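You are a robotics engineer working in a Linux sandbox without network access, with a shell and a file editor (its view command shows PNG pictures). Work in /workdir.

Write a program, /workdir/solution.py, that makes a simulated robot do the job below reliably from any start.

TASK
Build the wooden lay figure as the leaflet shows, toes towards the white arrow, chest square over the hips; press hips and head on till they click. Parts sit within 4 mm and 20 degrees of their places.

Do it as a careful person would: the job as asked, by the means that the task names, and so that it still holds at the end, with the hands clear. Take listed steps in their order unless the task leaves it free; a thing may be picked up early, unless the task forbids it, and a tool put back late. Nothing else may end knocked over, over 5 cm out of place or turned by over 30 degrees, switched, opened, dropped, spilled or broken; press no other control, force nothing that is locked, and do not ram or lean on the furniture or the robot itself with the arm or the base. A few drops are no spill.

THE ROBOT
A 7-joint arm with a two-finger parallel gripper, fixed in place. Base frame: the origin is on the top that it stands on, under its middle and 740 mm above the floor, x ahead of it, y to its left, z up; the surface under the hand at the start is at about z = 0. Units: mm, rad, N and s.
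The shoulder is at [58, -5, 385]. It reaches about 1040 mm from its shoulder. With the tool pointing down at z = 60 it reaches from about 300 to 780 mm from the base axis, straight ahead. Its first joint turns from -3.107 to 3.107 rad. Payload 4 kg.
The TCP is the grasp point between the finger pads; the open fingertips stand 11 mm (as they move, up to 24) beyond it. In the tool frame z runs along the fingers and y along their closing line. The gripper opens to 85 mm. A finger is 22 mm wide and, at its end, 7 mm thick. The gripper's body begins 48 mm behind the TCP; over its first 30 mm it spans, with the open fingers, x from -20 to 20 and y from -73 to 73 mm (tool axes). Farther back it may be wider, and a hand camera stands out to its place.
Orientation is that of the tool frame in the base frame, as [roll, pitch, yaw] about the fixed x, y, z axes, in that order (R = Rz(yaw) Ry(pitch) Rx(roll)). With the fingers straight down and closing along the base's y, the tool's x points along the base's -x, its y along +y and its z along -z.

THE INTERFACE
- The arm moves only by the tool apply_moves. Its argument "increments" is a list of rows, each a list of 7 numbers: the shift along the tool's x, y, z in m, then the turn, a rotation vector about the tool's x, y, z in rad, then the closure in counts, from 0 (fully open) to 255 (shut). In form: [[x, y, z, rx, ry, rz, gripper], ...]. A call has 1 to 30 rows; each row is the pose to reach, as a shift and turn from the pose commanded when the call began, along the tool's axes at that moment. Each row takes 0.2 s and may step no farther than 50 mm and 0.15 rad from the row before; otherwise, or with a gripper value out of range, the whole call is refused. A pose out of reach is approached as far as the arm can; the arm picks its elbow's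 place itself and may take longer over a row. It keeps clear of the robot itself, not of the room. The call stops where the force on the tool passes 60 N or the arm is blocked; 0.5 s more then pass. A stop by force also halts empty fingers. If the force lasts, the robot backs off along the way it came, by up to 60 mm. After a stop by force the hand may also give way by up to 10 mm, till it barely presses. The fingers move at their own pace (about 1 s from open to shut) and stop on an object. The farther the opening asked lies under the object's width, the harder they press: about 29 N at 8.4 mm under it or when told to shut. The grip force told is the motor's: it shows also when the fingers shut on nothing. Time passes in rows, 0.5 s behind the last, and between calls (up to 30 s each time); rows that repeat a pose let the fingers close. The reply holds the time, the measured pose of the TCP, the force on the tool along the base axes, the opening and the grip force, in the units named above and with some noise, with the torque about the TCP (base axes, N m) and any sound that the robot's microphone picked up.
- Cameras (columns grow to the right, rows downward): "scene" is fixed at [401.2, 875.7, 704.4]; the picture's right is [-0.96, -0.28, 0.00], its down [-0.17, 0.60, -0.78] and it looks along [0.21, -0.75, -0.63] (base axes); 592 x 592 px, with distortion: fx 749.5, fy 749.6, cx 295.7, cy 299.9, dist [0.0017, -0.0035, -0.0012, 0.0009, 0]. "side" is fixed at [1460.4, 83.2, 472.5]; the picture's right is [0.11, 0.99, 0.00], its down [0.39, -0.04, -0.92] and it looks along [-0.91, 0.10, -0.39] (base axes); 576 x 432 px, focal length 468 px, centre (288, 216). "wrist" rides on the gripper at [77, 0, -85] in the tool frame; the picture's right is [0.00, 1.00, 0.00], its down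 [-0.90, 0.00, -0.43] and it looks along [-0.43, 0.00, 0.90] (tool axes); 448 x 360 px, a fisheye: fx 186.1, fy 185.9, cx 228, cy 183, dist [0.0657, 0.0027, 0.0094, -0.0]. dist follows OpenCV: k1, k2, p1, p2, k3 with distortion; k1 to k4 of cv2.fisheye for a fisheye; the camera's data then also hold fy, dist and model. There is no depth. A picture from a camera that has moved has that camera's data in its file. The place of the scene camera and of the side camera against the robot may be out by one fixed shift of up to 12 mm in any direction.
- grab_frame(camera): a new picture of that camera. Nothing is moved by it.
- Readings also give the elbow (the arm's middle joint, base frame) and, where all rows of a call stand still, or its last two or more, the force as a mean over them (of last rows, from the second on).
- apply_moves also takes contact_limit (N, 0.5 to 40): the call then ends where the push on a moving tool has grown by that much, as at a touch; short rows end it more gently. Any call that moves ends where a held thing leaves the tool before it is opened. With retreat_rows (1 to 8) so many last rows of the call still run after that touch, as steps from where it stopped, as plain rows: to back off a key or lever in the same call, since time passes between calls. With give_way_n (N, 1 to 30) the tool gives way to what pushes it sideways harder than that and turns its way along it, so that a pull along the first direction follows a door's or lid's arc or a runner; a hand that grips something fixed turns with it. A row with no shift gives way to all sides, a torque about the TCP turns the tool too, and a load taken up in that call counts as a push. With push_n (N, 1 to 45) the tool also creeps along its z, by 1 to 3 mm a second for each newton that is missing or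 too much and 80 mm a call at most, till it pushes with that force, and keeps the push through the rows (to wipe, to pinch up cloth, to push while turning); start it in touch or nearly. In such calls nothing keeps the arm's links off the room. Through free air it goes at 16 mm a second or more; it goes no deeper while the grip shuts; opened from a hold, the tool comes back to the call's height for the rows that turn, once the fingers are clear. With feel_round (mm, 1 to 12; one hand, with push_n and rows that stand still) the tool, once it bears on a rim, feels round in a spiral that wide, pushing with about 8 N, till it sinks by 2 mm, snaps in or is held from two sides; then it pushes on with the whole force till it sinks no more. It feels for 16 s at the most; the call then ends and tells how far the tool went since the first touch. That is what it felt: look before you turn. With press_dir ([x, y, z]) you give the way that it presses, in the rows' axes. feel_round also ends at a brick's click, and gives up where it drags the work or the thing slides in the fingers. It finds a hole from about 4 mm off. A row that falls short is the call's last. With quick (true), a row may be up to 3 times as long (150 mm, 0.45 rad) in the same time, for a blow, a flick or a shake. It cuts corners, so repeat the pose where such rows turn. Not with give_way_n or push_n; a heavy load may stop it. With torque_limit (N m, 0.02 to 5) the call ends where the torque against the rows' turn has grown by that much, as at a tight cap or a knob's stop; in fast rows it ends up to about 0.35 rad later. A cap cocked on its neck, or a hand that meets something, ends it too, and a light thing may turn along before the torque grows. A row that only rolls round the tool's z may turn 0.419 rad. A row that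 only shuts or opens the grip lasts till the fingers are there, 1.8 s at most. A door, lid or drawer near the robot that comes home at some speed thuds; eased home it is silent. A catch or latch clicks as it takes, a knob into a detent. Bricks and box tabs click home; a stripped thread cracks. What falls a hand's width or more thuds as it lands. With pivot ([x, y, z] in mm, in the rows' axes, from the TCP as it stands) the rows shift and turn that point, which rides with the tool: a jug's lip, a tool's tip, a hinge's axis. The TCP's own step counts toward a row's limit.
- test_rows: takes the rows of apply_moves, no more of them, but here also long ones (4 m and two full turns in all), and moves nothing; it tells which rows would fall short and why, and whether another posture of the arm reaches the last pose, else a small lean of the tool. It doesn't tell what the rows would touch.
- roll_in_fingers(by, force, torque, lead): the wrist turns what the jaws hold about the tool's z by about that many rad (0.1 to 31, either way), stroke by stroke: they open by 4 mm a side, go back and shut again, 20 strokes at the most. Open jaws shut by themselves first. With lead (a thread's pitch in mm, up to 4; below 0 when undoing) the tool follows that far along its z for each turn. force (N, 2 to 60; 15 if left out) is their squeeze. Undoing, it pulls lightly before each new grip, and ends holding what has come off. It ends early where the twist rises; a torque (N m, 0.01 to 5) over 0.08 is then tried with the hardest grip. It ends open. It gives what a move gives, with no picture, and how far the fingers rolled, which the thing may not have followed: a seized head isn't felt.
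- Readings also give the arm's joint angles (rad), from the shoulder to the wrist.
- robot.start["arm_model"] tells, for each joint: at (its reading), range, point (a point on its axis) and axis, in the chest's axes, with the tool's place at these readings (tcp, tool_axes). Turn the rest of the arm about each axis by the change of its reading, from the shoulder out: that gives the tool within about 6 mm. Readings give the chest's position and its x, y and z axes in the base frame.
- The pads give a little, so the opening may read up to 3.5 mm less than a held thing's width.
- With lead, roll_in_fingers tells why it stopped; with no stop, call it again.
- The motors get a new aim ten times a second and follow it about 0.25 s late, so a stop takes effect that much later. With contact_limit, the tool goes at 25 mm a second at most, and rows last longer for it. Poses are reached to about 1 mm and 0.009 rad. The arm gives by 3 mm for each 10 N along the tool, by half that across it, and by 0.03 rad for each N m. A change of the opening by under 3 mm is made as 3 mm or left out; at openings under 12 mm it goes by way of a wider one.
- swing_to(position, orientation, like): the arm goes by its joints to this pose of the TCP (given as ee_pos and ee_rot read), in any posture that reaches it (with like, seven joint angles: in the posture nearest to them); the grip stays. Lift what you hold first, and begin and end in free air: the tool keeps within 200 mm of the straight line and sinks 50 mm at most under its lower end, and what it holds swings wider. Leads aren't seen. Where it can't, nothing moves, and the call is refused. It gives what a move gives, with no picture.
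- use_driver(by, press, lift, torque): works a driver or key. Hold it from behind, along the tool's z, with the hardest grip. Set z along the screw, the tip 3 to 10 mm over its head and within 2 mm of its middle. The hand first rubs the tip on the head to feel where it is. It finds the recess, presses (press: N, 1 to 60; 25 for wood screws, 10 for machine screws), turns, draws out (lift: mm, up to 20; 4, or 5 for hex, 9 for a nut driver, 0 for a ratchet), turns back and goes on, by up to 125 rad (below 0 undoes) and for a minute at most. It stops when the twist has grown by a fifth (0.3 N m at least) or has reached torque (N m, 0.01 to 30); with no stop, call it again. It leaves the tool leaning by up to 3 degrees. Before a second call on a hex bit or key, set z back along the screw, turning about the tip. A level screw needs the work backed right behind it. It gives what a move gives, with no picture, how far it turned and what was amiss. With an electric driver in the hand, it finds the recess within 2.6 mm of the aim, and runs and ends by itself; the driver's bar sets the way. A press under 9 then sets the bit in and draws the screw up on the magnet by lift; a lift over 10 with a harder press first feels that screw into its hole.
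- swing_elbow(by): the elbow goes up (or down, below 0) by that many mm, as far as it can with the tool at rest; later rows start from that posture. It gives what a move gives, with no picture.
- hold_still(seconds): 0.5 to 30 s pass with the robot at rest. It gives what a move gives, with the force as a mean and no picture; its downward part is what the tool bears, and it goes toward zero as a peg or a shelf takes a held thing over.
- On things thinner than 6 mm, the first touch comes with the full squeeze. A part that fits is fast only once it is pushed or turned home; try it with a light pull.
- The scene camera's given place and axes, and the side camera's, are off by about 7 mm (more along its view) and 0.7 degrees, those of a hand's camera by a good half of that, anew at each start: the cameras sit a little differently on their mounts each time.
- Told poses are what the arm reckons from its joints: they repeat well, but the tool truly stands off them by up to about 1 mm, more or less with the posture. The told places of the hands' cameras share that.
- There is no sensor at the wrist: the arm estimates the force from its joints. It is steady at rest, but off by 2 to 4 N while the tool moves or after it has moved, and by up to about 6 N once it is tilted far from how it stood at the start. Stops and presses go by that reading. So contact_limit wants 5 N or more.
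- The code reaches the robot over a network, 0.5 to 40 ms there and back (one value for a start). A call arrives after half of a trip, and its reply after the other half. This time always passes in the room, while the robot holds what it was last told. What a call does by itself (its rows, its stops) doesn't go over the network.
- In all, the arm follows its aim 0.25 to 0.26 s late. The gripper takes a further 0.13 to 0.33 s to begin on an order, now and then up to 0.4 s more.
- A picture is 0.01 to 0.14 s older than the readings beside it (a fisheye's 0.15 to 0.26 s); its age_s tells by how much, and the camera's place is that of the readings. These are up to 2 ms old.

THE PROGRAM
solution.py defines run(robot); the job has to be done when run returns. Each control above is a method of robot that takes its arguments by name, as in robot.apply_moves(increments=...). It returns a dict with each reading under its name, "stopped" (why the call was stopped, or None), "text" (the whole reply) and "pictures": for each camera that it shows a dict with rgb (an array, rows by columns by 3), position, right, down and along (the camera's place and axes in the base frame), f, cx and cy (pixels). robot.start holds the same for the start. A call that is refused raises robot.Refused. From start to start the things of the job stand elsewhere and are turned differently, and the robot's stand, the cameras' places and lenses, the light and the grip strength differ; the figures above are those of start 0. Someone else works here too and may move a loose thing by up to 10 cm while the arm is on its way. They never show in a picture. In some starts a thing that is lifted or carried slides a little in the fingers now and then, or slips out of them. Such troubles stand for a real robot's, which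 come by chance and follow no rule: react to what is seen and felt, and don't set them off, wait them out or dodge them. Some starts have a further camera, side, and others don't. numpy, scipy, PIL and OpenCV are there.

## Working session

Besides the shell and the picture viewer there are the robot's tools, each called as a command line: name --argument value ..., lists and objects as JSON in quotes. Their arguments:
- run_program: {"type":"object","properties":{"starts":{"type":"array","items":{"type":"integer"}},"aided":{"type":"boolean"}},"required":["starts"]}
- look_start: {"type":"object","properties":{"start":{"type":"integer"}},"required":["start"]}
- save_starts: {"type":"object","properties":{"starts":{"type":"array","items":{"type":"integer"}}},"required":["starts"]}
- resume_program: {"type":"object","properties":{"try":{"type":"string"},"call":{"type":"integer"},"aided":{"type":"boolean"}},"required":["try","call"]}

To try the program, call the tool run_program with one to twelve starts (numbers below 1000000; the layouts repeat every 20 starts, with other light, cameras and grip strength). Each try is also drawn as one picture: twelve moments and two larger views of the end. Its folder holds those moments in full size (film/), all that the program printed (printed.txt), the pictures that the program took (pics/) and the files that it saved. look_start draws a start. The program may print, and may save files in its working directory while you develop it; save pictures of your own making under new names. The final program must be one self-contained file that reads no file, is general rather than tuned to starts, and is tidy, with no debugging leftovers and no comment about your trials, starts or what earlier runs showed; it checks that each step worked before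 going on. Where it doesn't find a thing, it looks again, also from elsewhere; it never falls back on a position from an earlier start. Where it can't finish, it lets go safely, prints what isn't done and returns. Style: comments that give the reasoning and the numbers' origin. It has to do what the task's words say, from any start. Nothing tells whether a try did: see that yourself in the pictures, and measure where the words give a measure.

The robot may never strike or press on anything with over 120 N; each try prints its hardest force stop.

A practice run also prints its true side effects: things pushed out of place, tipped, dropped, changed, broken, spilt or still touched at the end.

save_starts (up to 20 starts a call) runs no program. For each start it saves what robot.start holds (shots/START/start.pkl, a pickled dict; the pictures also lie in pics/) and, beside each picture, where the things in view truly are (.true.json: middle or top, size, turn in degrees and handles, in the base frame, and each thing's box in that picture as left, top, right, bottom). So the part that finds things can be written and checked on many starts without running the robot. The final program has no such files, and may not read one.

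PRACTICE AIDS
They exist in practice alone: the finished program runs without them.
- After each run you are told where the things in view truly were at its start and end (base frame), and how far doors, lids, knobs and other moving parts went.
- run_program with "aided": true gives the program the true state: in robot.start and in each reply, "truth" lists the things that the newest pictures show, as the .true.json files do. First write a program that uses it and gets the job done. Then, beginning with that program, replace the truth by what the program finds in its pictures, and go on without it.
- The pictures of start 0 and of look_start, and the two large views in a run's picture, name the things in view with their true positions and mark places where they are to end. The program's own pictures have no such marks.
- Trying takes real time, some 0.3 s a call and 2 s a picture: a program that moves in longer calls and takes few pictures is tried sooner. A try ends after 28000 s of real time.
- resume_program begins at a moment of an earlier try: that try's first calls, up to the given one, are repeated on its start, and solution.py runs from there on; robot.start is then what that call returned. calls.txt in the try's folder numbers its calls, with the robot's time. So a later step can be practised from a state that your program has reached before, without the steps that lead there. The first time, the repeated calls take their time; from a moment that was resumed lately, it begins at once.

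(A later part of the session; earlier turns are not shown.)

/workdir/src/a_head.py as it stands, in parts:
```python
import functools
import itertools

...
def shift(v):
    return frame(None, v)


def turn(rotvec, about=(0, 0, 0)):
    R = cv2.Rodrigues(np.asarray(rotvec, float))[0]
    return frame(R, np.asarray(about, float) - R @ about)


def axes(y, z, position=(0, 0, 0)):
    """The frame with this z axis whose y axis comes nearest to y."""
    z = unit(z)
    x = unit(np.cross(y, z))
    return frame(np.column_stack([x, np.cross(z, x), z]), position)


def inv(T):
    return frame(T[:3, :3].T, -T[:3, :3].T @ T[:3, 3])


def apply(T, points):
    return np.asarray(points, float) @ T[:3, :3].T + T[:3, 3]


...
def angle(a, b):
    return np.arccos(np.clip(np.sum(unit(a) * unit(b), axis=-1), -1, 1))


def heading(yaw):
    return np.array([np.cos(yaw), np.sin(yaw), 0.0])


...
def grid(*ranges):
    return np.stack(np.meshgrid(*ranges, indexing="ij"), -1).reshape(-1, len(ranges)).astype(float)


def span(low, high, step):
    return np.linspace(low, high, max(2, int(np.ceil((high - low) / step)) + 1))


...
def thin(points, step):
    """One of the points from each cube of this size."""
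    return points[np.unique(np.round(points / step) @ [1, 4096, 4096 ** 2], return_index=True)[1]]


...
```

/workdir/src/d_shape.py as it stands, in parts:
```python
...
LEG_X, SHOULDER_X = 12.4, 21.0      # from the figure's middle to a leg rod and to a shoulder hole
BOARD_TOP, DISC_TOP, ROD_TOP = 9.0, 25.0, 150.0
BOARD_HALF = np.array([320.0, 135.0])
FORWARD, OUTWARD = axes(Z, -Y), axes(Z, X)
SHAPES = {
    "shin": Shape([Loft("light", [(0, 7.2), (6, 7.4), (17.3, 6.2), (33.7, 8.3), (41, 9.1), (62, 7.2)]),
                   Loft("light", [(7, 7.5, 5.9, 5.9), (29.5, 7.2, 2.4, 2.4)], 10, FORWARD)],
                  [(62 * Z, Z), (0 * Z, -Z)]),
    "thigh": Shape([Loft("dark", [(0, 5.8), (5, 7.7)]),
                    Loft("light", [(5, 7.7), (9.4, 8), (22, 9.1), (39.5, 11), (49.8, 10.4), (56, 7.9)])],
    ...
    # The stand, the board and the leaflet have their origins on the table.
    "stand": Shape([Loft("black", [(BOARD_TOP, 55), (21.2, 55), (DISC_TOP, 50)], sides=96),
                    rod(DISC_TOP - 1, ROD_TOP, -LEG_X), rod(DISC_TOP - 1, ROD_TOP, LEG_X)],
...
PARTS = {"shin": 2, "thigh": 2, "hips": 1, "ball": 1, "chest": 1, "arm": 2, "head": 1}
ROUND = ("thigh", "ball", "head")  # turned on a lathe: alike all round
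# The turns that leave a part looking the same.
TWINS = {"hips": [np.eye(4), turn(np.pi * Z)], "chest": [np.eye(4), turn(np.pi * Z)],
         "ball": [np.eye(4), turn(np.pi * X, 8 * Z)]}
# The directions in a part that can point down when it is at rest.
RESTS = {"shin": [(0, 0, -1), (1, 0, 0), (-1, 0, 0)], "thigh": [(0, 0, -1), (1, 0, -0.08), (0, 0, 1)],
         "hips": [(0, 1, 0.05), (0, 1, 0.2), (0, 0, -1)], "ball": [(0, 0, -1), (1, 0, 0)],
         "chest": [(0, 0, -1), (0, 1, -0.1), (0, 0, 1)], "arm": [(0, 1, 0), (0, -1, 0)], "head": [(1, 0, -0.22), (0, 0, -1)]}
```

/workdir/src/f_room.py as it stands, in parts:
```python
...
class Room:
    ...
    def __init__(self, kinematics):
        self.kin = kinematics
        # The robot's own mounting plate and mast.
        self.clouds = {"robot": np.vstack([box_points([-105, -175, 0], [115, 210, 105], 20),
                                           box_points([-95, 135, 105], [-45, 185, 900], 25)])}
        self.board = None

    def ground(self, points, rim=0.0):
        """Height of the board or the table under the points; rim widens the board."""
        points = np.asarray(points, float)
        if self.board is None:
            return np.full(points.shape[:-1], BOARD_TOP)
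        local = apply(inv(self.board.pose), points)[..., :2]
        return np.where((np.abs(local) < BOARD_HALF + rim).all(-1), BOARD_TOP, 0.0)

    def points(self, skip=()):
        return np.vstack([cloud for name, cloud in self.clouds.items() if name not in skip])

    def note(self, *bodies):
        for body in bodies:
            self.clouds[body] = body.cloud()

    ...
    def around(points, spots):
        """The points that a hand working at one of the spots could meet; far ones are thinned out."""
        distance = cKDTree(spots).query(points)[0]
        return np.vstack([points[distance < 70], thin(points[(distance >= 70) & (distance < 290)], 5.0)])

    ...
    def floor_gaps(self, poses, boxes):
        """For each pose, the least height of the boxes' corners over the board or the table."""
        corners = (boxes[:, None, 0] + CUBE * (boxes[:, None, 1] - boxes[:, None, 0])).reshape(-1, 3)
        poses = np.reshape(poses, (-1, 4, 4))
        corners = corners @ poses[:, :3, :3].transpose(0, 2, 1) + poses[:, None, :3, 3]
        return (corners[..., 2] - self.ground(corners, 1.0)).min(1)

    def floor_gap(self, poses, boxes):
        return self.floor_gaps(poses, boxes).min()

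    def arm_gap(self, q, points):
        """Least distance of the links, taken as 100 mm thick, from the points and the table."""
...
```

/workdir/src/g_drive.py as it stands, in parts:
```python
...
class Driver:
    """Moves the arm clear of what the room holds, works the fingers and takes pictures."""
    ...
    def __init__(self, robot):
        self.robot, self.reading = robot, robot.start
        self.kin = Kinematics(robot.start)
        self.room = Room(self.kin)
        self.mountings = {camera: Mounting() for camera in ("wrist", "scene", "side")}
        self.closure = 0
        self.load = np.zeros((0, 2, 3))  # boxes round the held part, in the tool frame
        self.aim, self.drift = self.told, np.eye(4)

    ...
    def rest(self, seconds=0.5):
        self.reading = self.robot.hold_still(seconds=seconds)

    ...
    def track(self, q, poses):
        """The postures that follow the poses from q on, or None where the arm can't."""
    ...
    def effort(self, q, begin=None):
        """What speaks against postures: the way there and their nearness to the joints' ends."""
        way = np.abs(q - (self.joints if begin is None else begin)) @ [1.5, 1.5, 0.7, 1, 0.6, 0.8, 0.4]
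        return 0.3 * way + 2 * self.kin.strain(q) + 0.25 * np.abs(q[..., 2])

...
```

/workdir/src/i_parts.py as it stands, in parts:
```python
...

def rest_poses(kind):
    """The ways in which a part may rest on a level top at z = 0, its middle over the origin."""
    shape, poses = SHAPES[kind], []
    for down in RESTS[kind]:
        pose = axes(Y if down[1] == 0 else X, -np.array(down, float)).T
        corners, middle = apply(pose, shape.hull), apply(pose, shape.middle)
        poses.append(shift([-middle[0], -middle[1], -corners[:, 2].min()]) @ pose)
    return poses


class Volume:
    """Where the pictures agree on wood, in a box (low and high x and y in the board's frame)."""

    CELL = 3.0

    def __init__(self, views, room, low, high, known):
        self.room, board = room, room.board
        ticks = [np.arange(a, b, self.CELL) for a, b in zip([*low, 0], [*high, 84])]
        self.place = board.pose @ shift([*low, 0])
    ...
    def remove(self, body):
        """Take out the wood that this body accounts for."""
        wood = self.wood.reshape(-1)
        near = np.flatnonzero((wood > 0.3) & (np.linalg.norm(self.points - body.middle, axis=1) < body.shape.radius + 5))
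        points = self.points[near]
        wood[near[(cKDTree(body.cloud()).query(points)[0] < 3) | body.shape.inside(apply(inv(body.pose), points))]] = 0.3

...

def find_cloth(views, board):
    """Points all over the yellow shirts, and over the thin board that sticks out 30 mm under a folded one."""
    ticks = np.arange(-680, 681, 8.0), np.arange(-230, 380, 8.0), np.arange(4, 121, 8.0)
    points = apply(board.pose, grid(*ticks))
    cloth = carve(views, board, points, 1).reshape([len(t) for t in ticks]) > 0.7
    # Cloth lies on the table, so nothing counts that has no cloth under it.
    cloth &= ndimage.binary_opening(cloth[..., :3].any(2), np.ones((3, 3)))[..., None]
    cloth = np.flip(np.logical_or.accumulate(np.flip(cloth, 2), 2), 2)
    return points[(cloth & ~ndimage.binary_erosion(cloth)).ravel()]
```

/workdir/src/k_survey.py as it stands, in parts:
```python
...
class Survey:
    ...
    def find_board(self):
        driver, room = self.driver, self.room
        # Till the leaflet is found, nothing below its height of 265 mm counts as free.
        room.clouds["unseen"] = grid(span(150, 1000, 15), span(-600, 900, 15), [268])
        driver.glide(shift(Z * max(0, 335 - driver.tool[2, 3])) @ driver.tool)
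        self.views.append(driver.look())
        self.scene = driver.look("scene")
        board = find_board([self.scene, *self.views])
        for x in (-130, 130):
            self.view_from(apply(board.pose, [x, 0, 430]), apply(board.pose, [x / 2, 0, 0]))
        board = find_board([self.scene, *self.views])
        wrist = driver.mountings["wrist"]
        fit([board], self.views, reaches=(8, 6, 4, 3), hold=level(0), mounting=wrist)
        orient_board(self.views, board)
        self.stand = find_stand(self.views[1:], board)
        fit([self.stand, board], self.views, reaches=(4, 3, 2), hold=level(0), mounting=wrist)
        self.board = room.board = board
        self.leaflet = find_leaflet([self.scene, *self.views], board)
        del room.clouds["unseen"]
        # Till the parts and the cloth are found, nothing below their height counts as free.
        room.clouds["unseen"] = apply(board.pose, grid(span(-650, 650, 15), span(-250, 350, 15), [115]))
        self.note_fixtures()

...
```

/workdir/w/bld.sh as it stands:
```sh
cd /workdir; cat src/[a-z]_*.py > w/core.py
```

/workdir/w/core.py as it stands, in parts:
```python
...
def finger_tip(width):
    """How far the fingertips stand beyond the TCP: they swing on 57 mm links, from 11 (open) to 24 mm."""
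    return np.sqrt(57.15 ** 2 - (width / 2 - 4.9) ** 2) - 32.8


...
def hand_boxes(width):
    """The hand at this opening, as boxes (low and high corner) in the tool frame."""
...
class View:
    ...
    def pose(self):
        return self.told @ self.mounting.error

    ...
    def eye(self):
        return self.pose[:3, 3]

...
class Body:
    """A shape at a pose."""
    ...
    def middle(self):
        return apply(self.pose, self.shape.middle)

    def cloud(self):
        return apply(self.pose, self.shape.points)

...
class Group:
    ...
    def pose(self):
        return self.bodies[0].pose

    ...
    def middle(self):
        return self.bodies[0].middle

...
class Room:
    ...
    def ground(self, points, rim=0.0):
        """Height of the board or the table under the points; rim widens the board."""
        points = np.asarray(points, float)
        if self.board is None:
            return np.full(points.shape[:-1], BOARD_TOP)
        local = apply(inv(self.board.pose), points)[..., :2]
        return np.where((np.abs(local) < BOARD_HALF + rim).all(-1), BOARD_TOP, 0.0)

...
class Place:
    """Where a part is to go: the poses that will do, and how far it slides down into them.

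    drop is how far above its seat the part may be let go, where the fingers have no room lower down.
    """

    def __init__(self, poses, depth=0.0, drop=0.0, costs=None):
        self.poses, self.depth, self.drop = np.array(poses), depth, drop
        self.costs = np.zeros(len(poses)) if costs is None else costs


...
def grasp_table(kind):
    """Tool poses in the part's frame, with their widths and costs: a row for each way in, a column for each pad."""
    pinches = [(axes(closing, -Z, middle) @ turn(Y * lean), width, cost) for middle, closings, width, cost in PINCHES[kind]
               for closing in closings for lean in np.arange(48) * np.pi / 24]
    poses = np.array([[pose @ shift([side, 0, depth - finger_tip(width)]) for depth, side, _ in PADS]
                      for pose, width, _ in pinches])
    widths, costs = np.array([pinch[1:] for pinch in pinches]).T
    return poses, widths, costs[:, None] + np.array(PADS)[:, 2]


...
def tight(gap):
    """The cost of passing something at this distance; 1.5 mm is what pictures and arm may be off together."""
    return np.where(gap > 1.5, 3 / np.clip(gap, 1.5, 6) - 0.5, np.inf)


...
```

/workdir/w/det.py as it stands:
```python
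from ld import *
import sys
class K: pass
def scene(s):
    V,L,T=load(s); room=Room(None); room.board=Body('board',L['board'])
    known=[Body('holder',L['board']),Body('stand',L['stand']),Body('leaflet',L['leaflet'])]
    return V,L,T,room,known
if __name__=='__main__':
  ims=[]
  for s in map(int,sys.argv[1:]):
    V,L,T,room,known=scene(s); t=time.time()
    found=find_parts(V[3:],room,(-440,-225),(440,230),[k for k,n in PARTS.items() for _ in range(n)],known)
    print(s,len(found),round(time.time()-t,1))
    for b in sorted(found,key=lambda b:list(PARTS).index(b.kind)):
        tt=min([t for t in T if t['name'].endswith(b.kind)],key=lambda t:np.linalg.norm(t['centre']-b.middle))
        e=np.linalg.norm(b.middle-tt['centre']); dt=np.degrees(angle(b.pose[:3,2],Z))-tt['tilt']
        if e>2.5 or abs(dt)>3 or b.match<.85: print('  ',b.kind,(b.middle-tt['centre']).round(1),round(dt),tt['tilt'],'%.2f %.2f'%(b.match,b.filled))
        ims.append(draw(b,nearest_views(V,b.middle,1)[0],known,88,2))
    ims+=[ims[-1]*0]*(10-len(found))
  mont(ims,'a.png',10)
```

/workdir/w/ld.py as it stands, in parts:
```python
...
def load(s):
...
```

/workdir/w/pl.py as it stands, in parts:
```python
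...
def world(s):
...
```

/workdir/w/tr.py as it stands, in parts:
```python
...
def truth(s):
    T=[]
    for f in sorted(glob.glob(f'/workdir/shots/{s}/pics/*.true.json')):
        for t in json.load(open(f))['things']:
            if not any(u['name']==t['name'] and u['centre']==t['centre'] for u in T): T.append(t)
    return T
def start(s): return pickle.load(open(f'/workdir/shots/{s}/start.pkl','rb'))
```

View /workdir/start0/pics/000_scene.png

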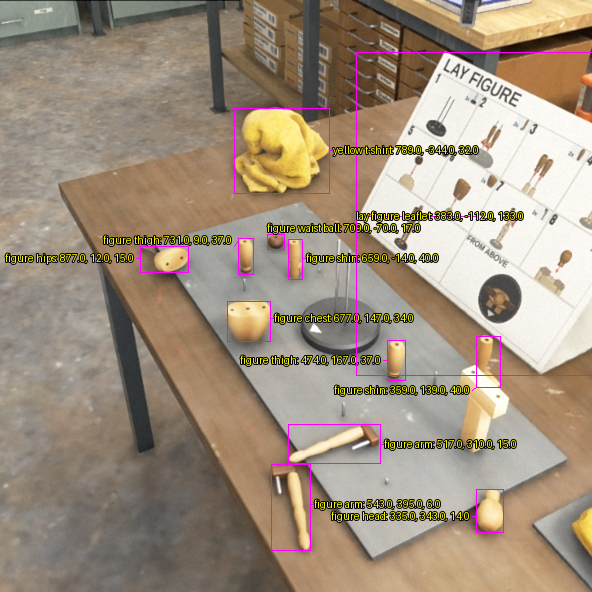

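```bash
cd /workdir/w; sh bld.sh; cd /workdir; git add -A src >/dev/null 2>&1; git commit -qm "src" 2>&1 | tail -1; cd w; time python pl.py 0 1 22 24 27 30 32 39
```

```text
bash: line 123: git: command not found

start 0
 shin 1.1s c0.3 (0.0 0.2) L22,22 d0 o30-18;  shin NONE 2.0s; thigh 0.3s c0.0 (0.0 0.0) L0,0 d0 o34-22; thigh 0.1s c0.0 (0.0 0.0) L7,7 d0 o34-22;  hips NONE 0.0s; ball 0.5s c0.8 (0.0 0.2) L0,0 d2 o38-26; chest 0.1s c0.0 (0.0 0.0) L0,0 d0 o47-35; arm 1.2s c4.7 (0.2 2.9) L13,74 d10 o39-27; arm 1.4s c3.6 (0.2 1.5) L51,37 d12 o39-27; head 0.2s c0.9 (0.0 0.0) L46,52 d0 o40-28;
start 1
 shin 1.3s c0.2 (0.0 0.0) L29,29 d0 o30-18; shin 0.9s c0.6 (0.0 0.4) L29,30 d0 o30-18; thigh 0.5s c0.4 (0.0 0.3) L0,0 d0 o34-22; thigh 0.4s c0.2 (0.0 0.1) L23,22 d0 o34-22;  hips NONE 0.5s; ball 0.7s c0.8 (0.0 0.3) L0,0 d2 o38-26; chest 0.2s c0.2 (0.1 0.0) L15,14 d0 o47-35;  arm NONE 0.0s; arm 0.8s c4.3 (0.4 1.5) L13,75 d10 o39-27;  head NONE 0.2s;
start 22
 shin 1.1s c0.3 (0.0 0.1) L29,29 d0 o30-18; shin 1.1s c0.6 (0.0 0.5) L22,22 d2 o30-18;  thigh NONE 0.8s; thigh 1.6s c0.8 (0.1 0.2) L45,44 d0 o34-22;  hips NONE 0.9s; ball 0.3s c0.7 (0.0 0.1) L1,29 d0 o38-26; chest 0.0s c0.0 (0.0 0.0) L7,7 d0 o47-35;  arm NONE 0.2s;  arm NONE 0.0s;  head NONE 0.4s;
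start 24
 shin 0.8s c0.3 (0.0 0.1) L29,30 d0 o30-18;  shin NONE 0.8s; thigh 0.7s c0.3 (0.1 0.1) L8,7 d0 o34-22; thigh 0.4s c0.3 (0.0 0.1) L21,22 d0 o34-22; hips 0.6s c1.7 (0.1 0.7) L45,52 d0 o64-52; ball 1.2s c1.3 (0.0 0.2) L28,29 d0 o38-26; chest 0.2s c0.2 (0.0 0.1) L14,14 d0 o47-35;  arm NONE 0.2s; arm 0.4s c5.8 (0.3 2.8) L25,67 d12 o39-27; head 0.1s c0.8 (0.0 0.0) L26,59 d0 o40-28;
start 27
 shin 1.1s c0.4 (0.1 0.2) L23,22 d0 o30-18; shin 1.0s c0.6 (0.0 0.5) L23,22 d2 o30-18; thigh 0.5s c0.5 (0.0 0.5) L6,7 d0 o34-22;  thigh NONE 11.2s;  hips NONE 0.0s; ball 0.7s c1.2 (0.0 0.4) L1,0 d4 o38-26; chest 0.0s c0.0 (0.0 0.0) L0,0 d0 o47-35;  arm NONE 1.1s;  arm NONE 0.0s; head 0.7s c1.5 (0.1 0.0) L24,52 d0 o40-28;
start 30
 shin 0.8s c0.3 (0.0 0.1) L30,29 d0 o30-18;  shin NONE 0.0s; thigh 0.1s c0.0 (0.0 0.0) L0,0 d0 o34-22; thigh 0.1s c0.1 (0.0 0.0) L22,22 d0 o34-22; hips 0.1s c0.8 (0.0 0.1) L38,60 d0 o64-52; ball 0.7s c0.7 (0.0 0.2) L5,7 d2 o38-26; chest 0.0s c0.0 (0.0 0.0) L0,0 d0 o47-35;  arm NONE 0.6s;  arm NONE 0.0s;  head NONE 0.2s;
start 32
 shin 0.7s c0.5 (0.1 0.1) L29,30 d0 o30-18;  shin NONE 0.0s; thigh 0.4s c0.1 (0.0 0.1) L0,0 d0 o34-22; thigh 0.7s c0.2 (0.0 0.0) L30,29 d0 o34-22;  hips NONE 0.4s; ball 1.2s c1.4 (0.1 0.4) L5,7 d4 o38-26; chest 0.0s c0.0 (0.0 0.0) L0,0 d0 o47-35; arm 0.5s c6.8 (1.3 2.7) L28,59 d12 o35-27;  arm NONE 0.9s; head 0.1s c0.8 (0.0 0.0) L12,67 d0 o40-28;
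start 39
 shin 0.6s c0.3 (0.0 0.2) L22,22 d0 o30-18; shin 0.9s c0.3 (0.0 0.1) L29,30 d0 o30-18; thigh 0.1s c0.0 (0.0 0.0) L0,0 d0 o34-22; thigh 0.1s c0.0 (0.0 0.0) L1,0 d0 o34-22; hips 0.7s c2.0 (0.2 0.5) L47,45 d0 o64-52; ball 1.2s c1.1 (0.0 0.4) L6,7 d4 o38-26; chest 0.0s c0.0 (0.0 0.0) L0,0 d0 o47-35; arm 1.4s c5.0 (0.2 3.0) L13,75 d10 o39-27;  arm NONE 0.1s; head 0.2s c0.7 (0.0 0.0) L11,67 d0 o40-28;
real	0m54.570s
user	0m54.896s
sys	0m0.175s
```

```bash
cd /workdir/w; mkdir -p ../bak; cp -r ../src ../bak/src_a; cat > t1.py <<'E'
from pl import *
for s in (0,1,22,24,27,30,32,39):
    d,parts,stand=world(s)
    for b in parts:
        dn=-b.pose[2,:3]
        if abs(dn[2])<.98:
            c=b.cloud(); l=apply(inv(d.room.board.pose),b.middle)
            print(s,b.kind,dn.round(2),l.round(0),'r%.0f'%np.hypot(*b.middle[:2]),'gap %.1f'%(c[:,2]-d.room.ground(c)).min(), end=' | ')
    print()
import collections
D=collections.defaultdict(list)
for s in range(20):
    for t in truth(s):
        if t.get('tilt',0)>10: D[t['name']].append(round(t['tilt']))
for k in D: print(k,sorted(D[k]))
print(d.kin.upper,d.kin.fore,d.kin.wrist,d.kin.low,d.kin.high)
E
python t1.py; cat ../runs/007_start39/notes.txt | head -40
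```

```text
0 hips [-0.01  0.97  0.25] [-282. -143.   16.] r877 gap 1.3 | 0 arm [-0.   -1.   -0.03] [183. -99.  16.] r602 gap 0.9 | 0 arm [ 0.    1.   -0.02] [ 225. -178.    7.] r671 gap 0.4 | 0 head [0.98 0.13 0.16] [335.   5.  15.] r479 gap 0.2 | 
1 hips [0.05 0.97 0.22] [-222.  113.   17.] r402 gap 1.1 | 1 head [ 0.85  0.49 -0.18] [216. -15.  23.] r772 gap 1.2 | 1 arm [-0.    1.   -0.02] [ 263. -119.   17.] r876 gap 1.7 | 1 arm [-0.03 -1.   -0.03] [179.  61.  17.] r695 gap 1.3 | 
22 hips [0.05 0.99 0.15] [-127.   -0.   20.] r543 gap 1.4 | 22 head [ 0.96  0.17 -0.21] [309. -17.  22.] r845 gap -0.1 | 22 arm [-0.01 -1.   -0.02] [172.  30.  16.] r707 gap -0.1 | 22 arm [ 0.05 -1.    0.02] [ 197. -167.    9.] r864 gap 0.1 | 22 ball [ 0.25  0.41 -0.88] [-330. -100.   12.] r586 gap -0.4 | 
24 hips [0.03 0.99 0.15] [-197.  -25.   20.] r732 gap 1.4 | 24 head [ 1.   -0.02 -0.05] [356.   9.  15.] r476 gap 0.7 | 24 arm [ 0.33 -0.94 -0.04] [ 230. -128.   20.] r621 gap 1.5 | 24 shin [-1.    0.03 -0.04] [332. 184.  11.] r300 gap 2.0 | 24 arm [-0.23 -0.97 -0.  ] [ 256. -113.   15.] r602 gap 0.8 | 
27 hips [-0.31  0.93  0.2 ] [-196. -178.   11.] r684 gap 0.2 | 27 head [ 0.96  0.17 -0.23] [236.  -1.  22.] r775 gap 0.2 | 27 arm [-0.01 -1.   -0.02] [184.  -3.  16.] r737 gap 0.4 | 27 arm [-0.01 -1.   -0.02] [292. 107.  17.] r761 gap 1.0 | 27 thigh [ 0.92  0.39 -0.07] [-296. -163.   11.] r651 gap 0.8 | 
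30 hips [-0.07  0.99  0.15] [-170.   99.   21.] r435 gap 2.2 | 30 shin [-1.   -0.05 -0.05] [-173. -176.    9.] r690 gap 1.2 | 30 head [ 0.84  0.44 -0.33] [295. -15.  23.] r832 gap 0.6 | 30 arm [-0.01 -1.   -0.03] [208. 104.  17.] r692 gap 0.7 | 30 arm [-0.03  1.   -0.04] [346.  19.   8.] r854 gap 0.4 | 
32 hips [0.01 0.97 0.24] [-239.  134.   16.] r668 gap 1.1 | 32 shin [ 1.   -0.02 -0.03] [316. 187.  10.] r298 gap 0.7 | 32 head [ 0.96  0.24 -0.18] [359. -29.  14.] r515 gap -0.2 | 32 arm [-0.    1.   -0.02] [ 125. -157.    8.] r673 gap 0.4 | 32 arm [-0.03 -0.99  0.12] [ 293. -152.   13.] r638 gap -0.4 | 
39 head [ 0.98  0.03 -0.19] [314. -52.  22.] r536 gap 0.2 | 39 arm [-0.01 -1.   -0.03] [ 257. -116.   16.] r605 gap 0.2 | 39 arm [ 0.02 -1.   -0.01] [ 209. -160.    7.] r656 gap -0.1 | 39 hips [0.01 1.   0.05] [-328.  104.   16.] r761 gap 1.8 | 
figure arm [84, 87, 87, 87, 87, 88, 88, 88, 89, 89, 89, 89, 89, 89, 89, 89, 89, 89, 89, 89, 89, 89, 89, 89, 89, 89, 89, 89, 89, 89, 89, 89, 89, 89, 89, 89, 89, 89, 89, 97]
figure hips [92, 93, 93, 93, 93, 96, 99, 99, 99, 99, 99, 101, 103, 103, 104, 105, 105, 105, 105, 105]
figure head [74, 74, 76, 76, 76, 76, 76, 76, 76, 76, 76, 76, 76, 76, 76, 76, 76, 76, 77, 96]
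figure waist ball [39]
figure shin [88, 88, 88, 88, 88]
figure thigh [85, 85]
420.78965956191075 314.4447516431845 309.50001615509103 [-3.05 -2.2  -3.05  0.03 -3.05 -2.04 -3.05] [3.05 2.2  3.05 2.53 3.05 2.04 3.05]
70 take shin 3 0.97 [-0.27 -0.13  0.02] [0.12 0.23 0.28]
72  at False [0.73 0.5  0.25] [-0.42 -0.04 -0.25]
76  settled [0.03 0.51 0.65] [ 0.01 -0.11 -0.3 ]
78  width 18.0 23.9 [0.03 0.51 0.65] [ 0.01 -0.11 -0.3 ]
80  hold 0.95 [0.29 0.12 0.25] [-0.19  0.3  -0.08] 18.0
83  hold 0.95 [ 0.25 -0.05  0.28] [ 0.    0.3  -0.09] 18.0
93  hold 0.95 [ 0.56 -0.09  0.38] [ 0.07  0.67 -0.18] 18.0
93 insert 3 [0.88] [-0.14 -0.19  0.85] [-0.  0.  0.]
98  entry [-0.08  0.77 -0.61] [-0.24 -0.15  0.03] [1.6, 2.5, 0.5]
101  in False [  0.19   0.2  119.95] [0.5, 2.7, 0.1]
102  down False [-0.01 -0.09  0.35] [3.6, 1.5, 0.2] 
104  hold 0.6 [0.05 0.31 0.09] [-0.16  0.24 -0.25] 18.0
115  seated 3 [0.96] [ 0.18 -0.45  0.41] [0.14 0.35 1.48]
126 take shin 3 0.97 [-0.16 -0.14  0.24] [ 0.09  0.29 -0.4 ]
128  at False [-0.45  0.1  -0.09] [-0.02 -0.01 -0.16]
132  settled [-0.15 -0.2   0.01] [-0.02 -0.01 -0.1 ]
134  width 18.0 21.2 [-0.25 -0.2   0.11] [-0.02 -0.01 -0.1 ]
136  hold 0.95 [ 0.19  0.59 -0.23] [-0.59  0.17 -1.17] 18.0
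139  hold 0.89 [ 0.27  0.53 -0.12] [-0.56  0.33 -1.04] 18.0
153  hold 0.98 [0.34 0.73 0.03] [-0.76  0.54 -0.55] 18.0
153 insert 3 [0.98] [ 0.48 -0.26  0.81] [ 0.   -0.02 -0.01]
158  entry [-0.32  0.57 -0.39] [ 0.27 -0.29 -0.1 ] [-0.6, 1.4, -1.2]
161  in False [ -0.06   0.22 120.02] [-0.4, 1.9, 0.4]
162  down False [ 0.24 -0.58  0.72] [-1.0, 0.4, -1.3] 
164  hold 0.63 [ 1.07 -1.01  0.2 ] [0.49 1.89 0.19] 18.0
175  seated 3 [0.98] [-0.02  0.25  0.49] [-0.23  0.04  7.07]
189 take thigh 3 0.98 [ 0.11 -0.12 -0.13] [ 0.16 -0.47 -2.75]
191  at False [-0.36  0.17 -1.  ] [ 0.01 -0.07 -0.06]
195  settled [-0.97  0.57 -1.09] [-0.35  0.49 -0.06]
197  width 21.6 28.0 [-0.47  0.67  0.01] [-0.34  0.6  -0.06]
199  hold 0.96 [-0.01  0.03  0.06] [-0.23 -0.54  0.01] 21.6
202  hold 0.97 [0.07 0.1  0.07] [-0.35 -0.47  0.02] 21.6
212  hold 0.92 [-0.06  0.26  0.02] [-0.61 -0.62  0.03] 21.6
212 insert 3 [0.97] [0.13 0.55 0.76] [-0.06 -0.11 -0.07]
217  entry [ 0.08 -0.2  -0.25] [-0.33  0.28 -0.07] [0.6, 1.5, -1.6]
220  in False [-0.   -0.69 60.02] [1.1, 1.0, -0.3]
221  down False [-0.6  -1.79 12.02] [3.9, 0.0, 1.3] 
223  hold 0.94 [ 1.14  0.08 -0.04] [-0.74  1.02 -0.01] 21.6
228  seated 1 [0.98] [ 3.45 -0.25  1.23] [ 0.6  -1.47  0.34]
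238 take thigh 2 0.96 [ 2.46 -1.21  2.98] [-0.46 -1.36  0.7 ]
```

```bash
cd /workdir/src; python - <<'E'
s=open('d_shape.py').read()
i=s.index('# The directions in a part that can point down')
s=s[:i]+'''# The directions in a part that can point down when it is at rest.
RESTS = {"shin": [(0, 0, -1), (1, 0, -0.03), (-1, 0, -0.03)], "thigh": [(0, 0, -1), (0, -1, -0.09), (0, 0, 1)],
         "hips": [(0, 1, 0.15), (0, 0, -1)], "ball": [(0, 0, -1), (0, -1, 0)],
         "chest": [(0, 0, -1), (0, 1, -0.17), (0, 0, 1)], "arm": [(0, 1, -0.02), (0, -1, -0.02)],
         "head": [(0, -1, -0.25), (0, 0, -1)]}


def alike(kind):
    """The turns that leave a part looking the same; round ones in steps of 15 degrees."""
    spins = [turn(Z * yaw) for yaw in np.arange(24) * np.pi / 12] if kind in ROUND else [np.eye(4)]
    return [spin @ twin for spin in spins for twin in TWINS.get(kind, [np.eye(4)])]


def nearest_alike(kind, pose, model):
    """Of the poses that put a part just where this pose does, the one most like the model."""
    poses = [pose @ twin for twin in TWINS.get(kind, [np.eye(4)])]
    if kind in ROUND:
        poses = [axes(model[:3, 1], T[:3, 2], T[:3, 3]) for T in poses]
    return max(poses, key=lambda T: np.sum(T[:3, :3] * model[:3, :3]))


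def rest_poses(kind):
    """The ways in which a part may rest on a level top at z = 0, its middle over the origin."""
    shape, poses = SHAPES[kind], []
    for down in RESTS[kind]:
        pose = axes(Y if down[1] == 0 else X, -np.array(down, float)).T
        corners, middle = apply(pose, shape.hull), apply(pose, shape.middle)
        poses.append(shift([-middle[0], -middle[1], -corners[:, 2].min()]) @ pose)
    return poses
'''
s=s.replace('''ROUND = ("thigh", "ball", "head")  # turned on a lathe: alike all round
# The turns that leave a part looking the same.
''','''ROUND = ("thigh", "ball", "head")  # turned on a lathe: alike all round
# Hips and chest have no front or back, and the ball has no top.
''')
open('d_shape.py','w').write(s)
s=open('i_parts.py').read()
i=s.index('def rest_poses'); j=s.index('class Volume')
s=s[:i]+s[j:]
s=s.replace('''def find_cloth(views, board):
    """Points all over the yellow shirts, and over the thin board that sticks out 30 mm under a folded one."""''','''def find_cloth(views, board):
    """Points all over the yellow shirts."""''')
open('i_parts.py','w').write(s)
s=open('f_room.py').read()
s=s.replace('''        self.board = None
''','''        self.board = self.stand = None
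''')
s=s.replace('''        """Height of the board or the table under the points; rim widens the board."""''','''        """Height of the table, the board or the stand's disc under the points; rim widens the board."""''')
s=s.replace('''        return np.where((np.abs(local) < BOARD_HALF + rim).all(-1), BOARD_TOP, 0.0)
''','''        height = np.where((np.abs(local) < BOARD_HALF + rim).all(-1), BOARD_TOP, 0.0)
        return np.where(np.linalg.norm(points[..., :2] - self.stand.pose[:2, 3], axis=-1) < DISC_RADIUS, DISC_TOP, height)
''')
open('f_room.py','w').write(s)
s=open('k_survey.py').read()
s=s.replace("        self.board = room.board = board\n","        self.board = room.board = board\n        room.stand = self.stand\n")
open('k_survey.py','w').write(s)
s=open('d_shape.py').read()
s=s.replace("BOARD_HALF = np","DISC_RADIUS = 50.0                  # of the disc's flat top\nBOARD_HALF = np").replace("(DISC_TOP, 50)]","(DISC_TOP, DISC_RADIUS)]")
open('d_shape.py','w').write(s)
E
cat > j_plan.py <<'E'
# --------------------------------------------------------------------------
# Choosing a grasp that serves both for taking a part up and for setting it down
# --------------------------------------------------------------------------

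ALL_ROUND = [heading(yaw) for yaw in np.arange(24) * np.pi / 12]
# Where a part can be pinched: (middle between the pads, closing lines, width, cost).
PINCHES = {
    "shin": [(41 * Z, ALL_ROUND, 18.2, 0)],
    "thigh": [(41 * Z, ALL_ROUND, 22.0, 0)],
    "hips": [(9 * Z, [X, -X], 52.2, 0), (9 * Z, [Y, -Y], 31.4, 0),
             ([14, 0, 14], [Z, -Z], 28.0, 0.6), ([-14, 0, 14], [Z, -Z], 28.0, 0.6)],
    "ball": [(8 * Z, ALL_ROUND, 26.0, 0), (8 * Z, [Z, -Z], 16.0, 0.3)],
    "chest": [(40 * Z, [Y, -Y], 34.6, 0), (40 * Z, [X, -X], 56.8, 0.5), (25 * Z, [Z, -Z], 50.0, 0.6)],
    "arm": [([8.5, 0, 4], [X, -X], 28.0, 0), ([5, 0, 5.7], [Y, -Y], 11.4, 0), ([17.3, 0, -52], [X, -X], 12.4, 0.3),
            ([17.3, 0, -30], [X, -X], 12.8, 0.3)],
    "head": [(27 * Z, ALL_ROUND, 28.2, 0)],
}
# Where on the pad the pinch lies: (back from the tip, off the pad's middle, cost). Near an edge it holds worse.
PADS = [(depth, side, deep + 0.05 * abs(side)) for depth, deep in ((11, 0), (7.5, 0.15), (5, 0.45), (3.5, 0.9))
        for side in (0, -3.5, 3.5, -7, 7)]
BACK_OFF = 45.0  # mm behind a grasp from which the hand comes in along its fingers
HOVER = 40.0     # mm over a part's way in at which the swings begin and end
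LET_GO = 7.0     # mm by which the fingers open to let go


class Place:
    """Where a part is to go: the poses that will do, and how far it slides down into them.

    drop is how far above its seat the part may be let go, where the fingers have no room lower down.
    """

    def __init__(self, poses, depth=0.0, drop=0.0):
        self.poses, self.depth, self.drop = poses, depth, drop


@dataclass
class Pick:
    """How to take a part: the tool's pose in the part's frame, and the posture at BACK_OFF behind it."""
    cost: float
    grasp: np.ndarray
    width: float
    opening: float
    posture: np.ndarray


@dataclass
class Put:
    """How to set a part down: which of the place's poses it gets, and the posture at HOVER over its way in."""
    cost: float
    place: Place
    index: int
    drop: float
    posture: np.ndarray


@dataclass
class Plan:
    cost: float
    part: Body
    lift: float
    pick: Pick
    put: Put


@functools.lru_cache(maxsize=None)
def grasp_table(kind):
    """Tool poses in the part's frame, with their widths and costs: a row for each way in, a column for each pad."""
    pinches = [(axes(closing, -Z if closing[2] == 0 else X, middle) @ turn(Y * lean), width, cost)
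               for middle, closings, width, cost in PINCHES[kind]
               for closing in closings for lean in np.arange(48) * np.pi / 24]
    poses = np.array([[pose @ shift([side, 0, depth - finger_tip(width)]) for depth, side, _ in PADS]
                      for pose, width, _ in pinches])
    widths, costs = np.array([pinch[1:] for pinch in pinches]).T
    return poses, widths, costs[:, None] + np.array(PADS)[:, 2]


def swept(width):
    """The room that the hand takes while it comes in or backs off along its fingers."""
    return hand_boxes(width) - [[0, 0, BACK_OFF], [0, 0, 0]]


def tight(gap):
    """The cost of passing something at this distance; 1.5 mm is what pictures and arm may be off together."""
    return np.where(gap > 1.5, 3 / np.clip(gap, 1.5, 6) - 0.5, np.inf)


class Planner:
    """Searches for the grasps that bring a part to one of some places; it keeps what it has worked out.

    After a failure, unrest adds a random cost to each way in, so that the next try is a different one.
    """

    def __init__(self, driver, part, places, unrest=0.0):
        self.driver, self.room, self.kin, self.part, self.unrest = driver, driver.room, driver.kin, part, unrest
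        self.grasps, self.widths, costs = grasp_table(part.kind)
        self.costs = costs + unrest * driver.random.random((len(costs), 1))
        self.goals = [(place, index) for place in places for index in range(len(place.poses))]
        self.poses = np.concatenate([place.poses for place in places])
        self.onward = self.rough_cost(self.poses @ self.grasps[:, None, 0])
        self.own, self.points = thin(part.shape.points, 3.0), self.room.points([part])
        self.near = self.room.around(self.points, self.poses[:, :3, 3])
        self.rooms, self.postures, self.out_of_reach = {}, {}, set()

    def rough_cost(self, tools):
        """A quick rating of tool poses: upright is best; infinite where the arm or the table plainly rules them out."""
        reach = np.linalg.norm(tools[..., :3, 3] - self.kin.wrist * tools[..., :3, 2] - self.kin.points[1], axis=-1)
        stretch = reach / (self.kin.upper + self.kin.fore)
        up = tools[..., 2, :]
        cost = 0.35 * np.arccos(np.clip(-up[..., 2], -1, 1)) ** 2 + 2 * np.abs(up[..., 1]) + 8 * np.maximum(stretch - 0.9, 0)
        lowest = np.minimum(up @ [-60, 0, -64, 1], up @ [100, 0, -80, 1])  # the corners of the hand's box and camera
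        possible = (stretch > 0.3) & (stretch < 0.985) & (up[..., 2] < 0.05) & (np.abs(up[..., 1]) < 0.45) & (lowest > 0)
        return np.where(possible, cost, np.inf)

    def floor_cost(self, tools, width):
        return 0.4 * tight(self.room.floor_gaps(tools, hand_boxes(width)) + 0.4)

    def posture_for(self, way):
        """(cost, posture): the easiest posture from which the arm can follow this way of tool poses."""
        postures = self.kin.postures(way[0])
        for q in postures[np.argsort(self.driver.effort(postures))][:4]:
            followed = self.driver.track(q, way)
            if followed is not None and self.room.arm_gap(followed, self.points) > 12:
                return 2 * self.kin.strain(followed).max() + 0.25 * abs(q[2]), q
        return np.inf, None

    def room_to_take(self, pose, grasp, width, lift, near):
        """(cost, opening) for coming in over the part at this pose and lifting it."""
        best, tool = (np.inf, None), pose @ grasp
        for spare in (6.0, 4.0, 2.5):
            boxes = swept(width + 2 * spare)
            if best[0] > tight(spare + 1):
                gap = min(self.room.gap(grasp, boxes, self.own, 6) + 1, self.room.gap(tool, boxes, near, 6),
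                          3 * self.room.floor_gap(tool, boxes))
                best = min(best, (tight(gap), width + 2 * spare), key=lambda choice: choice[0])
        rising = [shift(Z * height) @ tool for height in span(0, lift, 10)]
        return best if best[1] and self.room.gap(rising, hand_boxes(width), near, 2, 1.5) > 1.5 else (np.inf, None)

    def room_to_put(self, tool, width, place):
        """(cost, drop) for bringing the part down to its place and letting go of it."""
        best, boxes = (np.inf, None), swept(width + LET_GO)
        for drop in np.arange(0, place.drop + 0.1, 2.0):
            raised = shift(Z * drop) @ tool
            if best[0] > 0.08 * drop:
                cost = 0.08 * drop + tight(self.room.gap(raised, boxes, self.near, 6)) + self.floor_cost(raised, width)[0]
                above = [shift(Z * height) @ tool for height in span(drop, place.depth + HOVER, 10)]
                if cost < best[0] and self.room.gap(above, hand_boxes(width), self.near, 2, 1.5) > 1.5:
                    best = (cost, drop)
        return best

    def put(self, grasp, width, budget=np.inf, way=None):
        """The cheapest way under budget to set the part down from this grasp, or None."""
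        best, tools = None, self.poses @ grasp
        rough = self.rough_cost(tools)
        for j in np.argsort(rough)[:12]:
            (place, index), tool = self.goals[j], tools[j]
            key = np.round(tool + 1e-4, 2).tobytes()  # turned parts give the same poses many times over
            if rough[j] >= budget or (way, j) in self.out_of_reach:
                continue
            if key not in self.rooms:
                self.rooms[key] = self.room_to_put(tool, width, place)
            room, drop = self.rooms[key]
            if rough[j] + room >= budget:
                continue
            if key not in self.postures:
                high, low = (shift(Z * height) @ tool for height in (place.depth + HOVER, drop))
                self.postures[key] = self.posture_for([high, low, low @ shift(-BACK_OFF * Z)])
            strain, posture = self.postures[key]
            if posture is None and way is not None:
                self.out_of_reach.add((way, j))
            if rough[j] + room + strain < budget:
                best = Put(rough[j] + room + strain, place, index, drop, posture)
                budget = best.cost - 0.05
        return best

    def direct(self, pose, lift=HOVER, budget=np.inf, patience=400):
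        """The cheapest way found under budget to bring the part from this pose to a place in one grasp, or None."""
        # First the ways in that the arm reaches at both ends; then the pads that stay off the table.
        first = self.costs + self.rough_cost(pose @ self.grasps[:, 0])[:, None]
        second = self.onward.min(1)
        first[first.min(1) + second >= budget] = np.inf
        for i in np.flatnonzero(np.isfinite(first[:, 0])):
            first[i] += self.floor_cost(pose @ self.grasps[i], self.widths[i])
        # Pads of one way in tend to fail together, so its later pads wait till other ways were tried.
        bound = first + second[:, None]
        order = np.argsort(bound + 0.12 * np.argsort(np.argsort(first, 1), 1), None)
        near = self.room.around(self.points, apply(pose, [self.part.shape.middle]))
        best, out_of_reach = None, set()
        for i, pad in zip(*np.unravel_index(order[np.isfinite(bound.flat[order])], bound.shape)):
            if bound[i, pad] >= budget or i in out_of_reach:
                continue
            patience -= 1
            if patience < 0:
                break
            grasp, width, tool = self.grasps[i, pad], self.widths[i], pose @ self.grasps[i, pad]
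            room, opening = self.room_to_take(pose, grasp, width, lift, near)
            put = self.put(grasp, width, budget - first[i, pad] - room, i) if opening else None
            if put:
                strain, posture = self.posture_for([tool @ shift(-BACK_OFF * Z), tool, shift(Z * lift) @ tool])
                pick = Pick(first[i, pad] + room + strain, grasp, width, opening, posture)
                if posture is None:
                    out_of_reach.add(i)
                elif pick.cost + put.cost < budget:
                    best = Plan(pick.cost + put.cost, self.part, lift, pick, put)
                    budget, patience = best.cost - 0.05, min(patience, 60)
        return best

    def holds_good(self, plan):
        """Whether the hand still has room for the plan's grasp, now that things have been seen from close by."""
        near = self.room.around(self.points, [self.part.middle])
        room, opening = self.room_to_take(self.part.pose, plan.pick.grasp, plan.pick.width, plan.lift, near)
        plan.pick.opening = opening or plan.pick.opening
        return room < plan.pick.cost + 0.7

    def parking(self):
        """Poses in which the part can rest on the board, at the roomiest spots within easy reach."""
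        spots = apply(self.room.board.pose, grid(span(-270, 270, 20), span(-85, 85, 20), [BOARD_TOP]))
        free = cKDTree(self.room.points([self.part, "rim"])[:, :2]).query(spots[:, :2])[0] - self.part.shape.radius
        worth = np.where(free > 10, np.minimum(free, 70) - 0.2 * np.abs(np.linalg.norm(spots, axis=1) - 540), -np.inf)
        # The ball would roll off its side, and nothing is better off upside down.
        rests = [rest for rest in rest_poses(self.part.kind) if rest[2, 2] > (0.9 if self.part.kind == "ball" else -0.9)]
        poses = []
        for _ in range(4):
            if worth.max() > -np.inf:
                spot = spots[worth.argmax()]
                worth[np.linalg.norm(spots - spot, axis=1) < 90] = -np.inf
                poses += [shift(spot) @ turn(Z * yaw) @ rest @ twin for yaw in np.arange(12) * np.pi / 6 for rest in rests
                          for twin in TWINS.get(self.part.kind, [np.eye(4)])]
        return np.array(poses).reshape(-1, 4, 4)

    def detour(self, lift=HOVER, budget=np.inf, patience=24):
        """The first leg of the cheapest way found that sets the part down on the board for a new grasp, or None."""
        poses = self.parking()
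        there = self.costs[:, :1] + self.rough_cost(poses @ self.grasps[:, None, 0])
        first = (self.rough_cost(self.part.pose @ self.grasps[:, 0])[:, None] + there).min(0)
        bound = first + (there + self.onward.min(1)[:, None]).min(0)
        best, order = None, bound.copy()
        for _ in range(patience):
            if not np.isfinite(order).any():
                break
            k = order.argmin()
            # Poses like one that was tried tend to fare alike, so they wait their turn.
            order += 0.3 * (np.sum(poses[:, :3, :3] * poses[k, :3, :3], (1, 2)) > 2.6) + 0.1 * (poses[:, 2, :3] @ poses[k, 2, :3] > 0.9)
            order[k] = np.inf
            second = self.direct(poses[k], budget=budget - first[k], patience=120)
            if second:
                leg = Planner(self.driver, self.part, [Place([poses[k]])], self.unrest)
                plan = leg.direct(self.part.pose, lift, budget - second.cost, 200)
                if plan:
                    plan.cost += second.cost
                    best, budget = plan, plan.cost - 0.25
        return best


E
sed -i 's/^import itertools$/from dataclasses import dataclass/' a_head.py
sed -i 's/^        self.closure = 0$/        self.closure, self.random = 0, np.random.default_rng(0)/' g_drive.py
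grep -n itertools *.py
cd ../w; cat > pl.py <<'E'
from det import *
import os
class R:
    def __init__(s,st): s.start=st
def world(s):
    V,L,T,room,known=scene(s)
    d=Driver(R(start(s%20))); d.room.board=room.board; d.room.stand=known[1]
    P,C=pickle.load(open(f'parts{s}.pkl','rb')); parts=[Body(*p) for p in P]
    d.room.note(*known,Body('pins',L['board']),*parts); d.room.clouds['cloth']=C
    return d,parts,known[1]
def desc(p):
    if not p: return 'NONE'
    g=p.put.place.poses[p.put.index]
    return 'c%.1f(%.1f %.1f) L%d,%d d%d o%.0f-%.0f'%(p.cost,p.pick.cost,p.put.cost,np.degrees(angle((p.part.pose@p.pick.grasp)[:3,2],-Z)),np.degrees(angle((g@p.pick.grasp)[:3,2],-Z)),p.put.drop,p.pick.opening,p.pick.width)
if __name__=='__main__':
  for s in map(int,sys.argv[1:]):
    d,parts,stand=world(s); S=stand.pose
    print('\nstart',s)
    for k,locs,depth,drop in [('shin',[shift([x,0,25]) for x in(-LEG_X,LEG_X)],125,4),('thigh',[shift([x,0,87]) for x in(-LEG_X,LEG_X)],63,4),('hips',[shift(Z*143)],7,0),('ball',[shift(Z*171)],74,8),('chest',[shift(Z*187)],58,4),
        ('arm',[shift([21,0,237]),shift([-21,0,237])@turn(Z*np.pi)],22,12),('head',[shift(Z*237)],8,0)]:
        places=[Place([S@l@a for a in alike(k)],depth,drop) for l in locs]
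        for b in [b for b in parts if b.kind==k]:
            if k in ROUND:
                if k=='ball' and b.pose[2,2]<0: b.pose=b.pose@TWINS['ball'][1]
                if abs(b.pose[2,2])<.99: b.pose=axes(Z,b.pose[:3,2],b.pose[:3,3])
            t=time.time(); pl=Planner(d,b,places); p=pl.direct(b.pose); t=time.time()-t
            if not p or p.cost>1.2:
                print('  ',k,'%.1fs'%t,desc(p),end='')
                t=time.time(); q=pl.detour(budget=p.cost-.7 if p else np.inf); t=time.time()-t
                print('  detour %.1fs'%t,desc(q),q and q.put.place.poses[0][2,:3].round(1),end='')
                if q:
                    b.pose=q.put.place.poses[0]; p=pl.direct(b.pose); print('  then',desc(p),end='')
                print()
            if p: places.remove(p.put.place); b.pose=p.put.place.poses[p.put.index]
            else: b.pose=places.pop().poses[0]
            d.room.note(b)
E
sh bld.sh; sed -i 's/room=Room(None); room.board=Body(.board.,L\[.board.\])/&; room.stand=Body("stand",L["stand"])/' det.py; (python pl.py 0 1 22 24 > o1.txt 2>&1 &  python pl.py 27 30 32 39 > o2.txt 2>&1; wait); cat o1.txt o2.txt
```

```text
start 0
   shin 2.0s NONE  detour 4.8s c0.6(0.1 0.0) L7,7 d0 o30-18 [0. 0. 1.]  then c0.3(0.1 0.2) L29,29 d0 o30-18
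   hips 0.1s NONE  detour 2.7s c2.2(0.5 0.2) L30,36 d0 o64-52 [ 0.  -1.  -0.1]  then c1.5(0.6 1.0) L46,52 d0 o64-52
   arm 1.2s c4.6(1.0 3.5) L13,74 d12 o40-28  detour 8.3s NONE None
   arm 1.5s c3.5(1.9 1.7) L51,37 d12 o40-28  detour 7.5s NONE None

start 1
   hips 0.6s NONE  detour 2.6s c1.5(0.3 0.1) L3,6 d0 o64-52 [ 0.  -1.  -0.1]  then c1.1(0.6 0.5) L38,60 d0 o64-52
   arm 0.0s NONE  detour 0.0s NONE None
   arm 0.8s c4.1(2.0 2.1) L13,75 d10 o40-28  detour 8.7s NONE None
   head 0.2s NONE  detour 17.6s c2.8(1.3 0.8) L25,29 d0 o40-28 [0.  1.  0.2]  then c0.7(0.3 0.4) L15,60 d0 o40-28

start 22
   thigh 0.8s NONE  detour 6.3s c2.3(0.5 0.8) L30,54 d0 o34-22 [0.  1.  0.1]  then c1.0(0.3 0.7) L2,82 d0 o34-22
   hips 0.9s NONE  detour 6.6s c1.8(0.6 0.0) L3,1 d0 o64-52 [ 0.  -1.  -0.1]  then c1.1(0.8 0.3) L53,45 d0 o64-52
   arm 0.3s NONE  detour 7.5s c3.7(1.2 0.2) L1,1 d0 o40-28 [0. 1. 0.]  then c2.3(0.3 2.0) L28,60 d12 o40-28
   arm 0.0s NONE  detour 0.7s NONE None
   head 0.3s NONE  detour 10.1s NONE None

start 24
   shin 0.4s NONE  detour 5.7s NONE None
   hips 0.5s c1.7(0.7 1.0) L45,52 d0 o64-52  detour 0.3s NONE None
   ball 1.0s c1.3(1.0 0.2) L28,29 d0 o38-26  detour 1.0s NONE None
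   arm 0.1s NONE  detour 9.3s NONE None
   arm 0.4s c5.8(2.5 3.4) L25,67 d12 o40-28  detour 8.0s NONE None

start 27
   thigh 10.7s NONE  detour 7.2s c1.7(0.2 0.1) L3,2 d0 o34-22 [0.  1.  0.1]  then c1.4(1.0 0.3) L54,30 d0 o34-22
   hips 0.1s NONE  detour 2.9s c2.6(1.6 0.0) L18,6 d0 o64-52 [ 0.  -1.  -0.1]  then c1.0(0.7 0.3) L53,45 d0 o64-52
   ball 1.4s c1.2(0.8 0.4) L1,0 d4 o38-26  detour 1.2s NONE None
   arm 1.6s NONE  detour 8.7s c4.3(1.8 0.2) L1,1 d0 o24-12 [0. 1. 0.]  then c2.3(0.3 2.0) L28,60 d12 o40-28
   arm 0.0s NONE  detour 0.9s NONE None
   head 0.8s c1.5(1.2 0.3) L24,52 d0 o40-28  detour 2.4s NONE None

start 30
   shin 0.0s NONE  detour 3.3s c2.2(0.4 0.2) L4,1 d0 o30-18 [1. 0. 0.]  then c1.6(1.1 0.4) L58,30 d0 o30-18
   arm 0.8s NONE  detour 8.8s c3.6(1.3 0.2) L1,1 d0 o24-12 [0. 1. 0.]  then c2.2(0.3 1.9) L28,60 d12 o40-28
   arm 0.0s NONE  detour 0.0s NONE None
   head 0.1s NONE  detour 13.7s c3.8(2.7 0.6) L30,26 d0 o40-28 [0.  1.  0.2]  then c0.6(0.3 0.3) L23,52 d0 o40-28

start 32
   shin 0.0s NONE  detour 4.4s c3.0(1.1 0.3) L24,24 d0 o30-18 [-1.  0.  0.]  then c1.6(1.4 0.2) L50,37 d0 o30-18
   hips 0.4s NONE  detour 1.0s c2.3(0.4 0.3) L21,16 d0 o64-52 [ 0.  -1.  -0.1]  then c1.6(0.7 0.9) L53,44 d0 o64-52
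   ball 1.0s c1.3(1.0 0.4) L5,7 d4 o38-26  detour 1.4s NONE None
   arm 0.4s c5.2(2.4 2.7) L13,74 d10 o33-28  detour 7.6s NONE None
   arm 1.3s NONE  detour 7.5s c4.8(1.2 0.3) L1,8 d0 o40-28 [0. 1. 0.]  then c3.3(1.9 1.4) L58,29 d12 o40-28

start 39
   hips 0.6s c2.0(1.3 0.7) L47,45 d0 o64-52  detour 2.8s NONE None
   arm 1.4s c4.9(1.3 3.6) L13,75 d10 o40-28  detour 6.8s c4.1(0.7 0.2) L1,1 d0 o40-28 [0. 1. 0.]  then c3.1(1.6 1.5) L58,30 d12 o40-28
   arm 0.0s NONE  detour 0.5s NONE None
```

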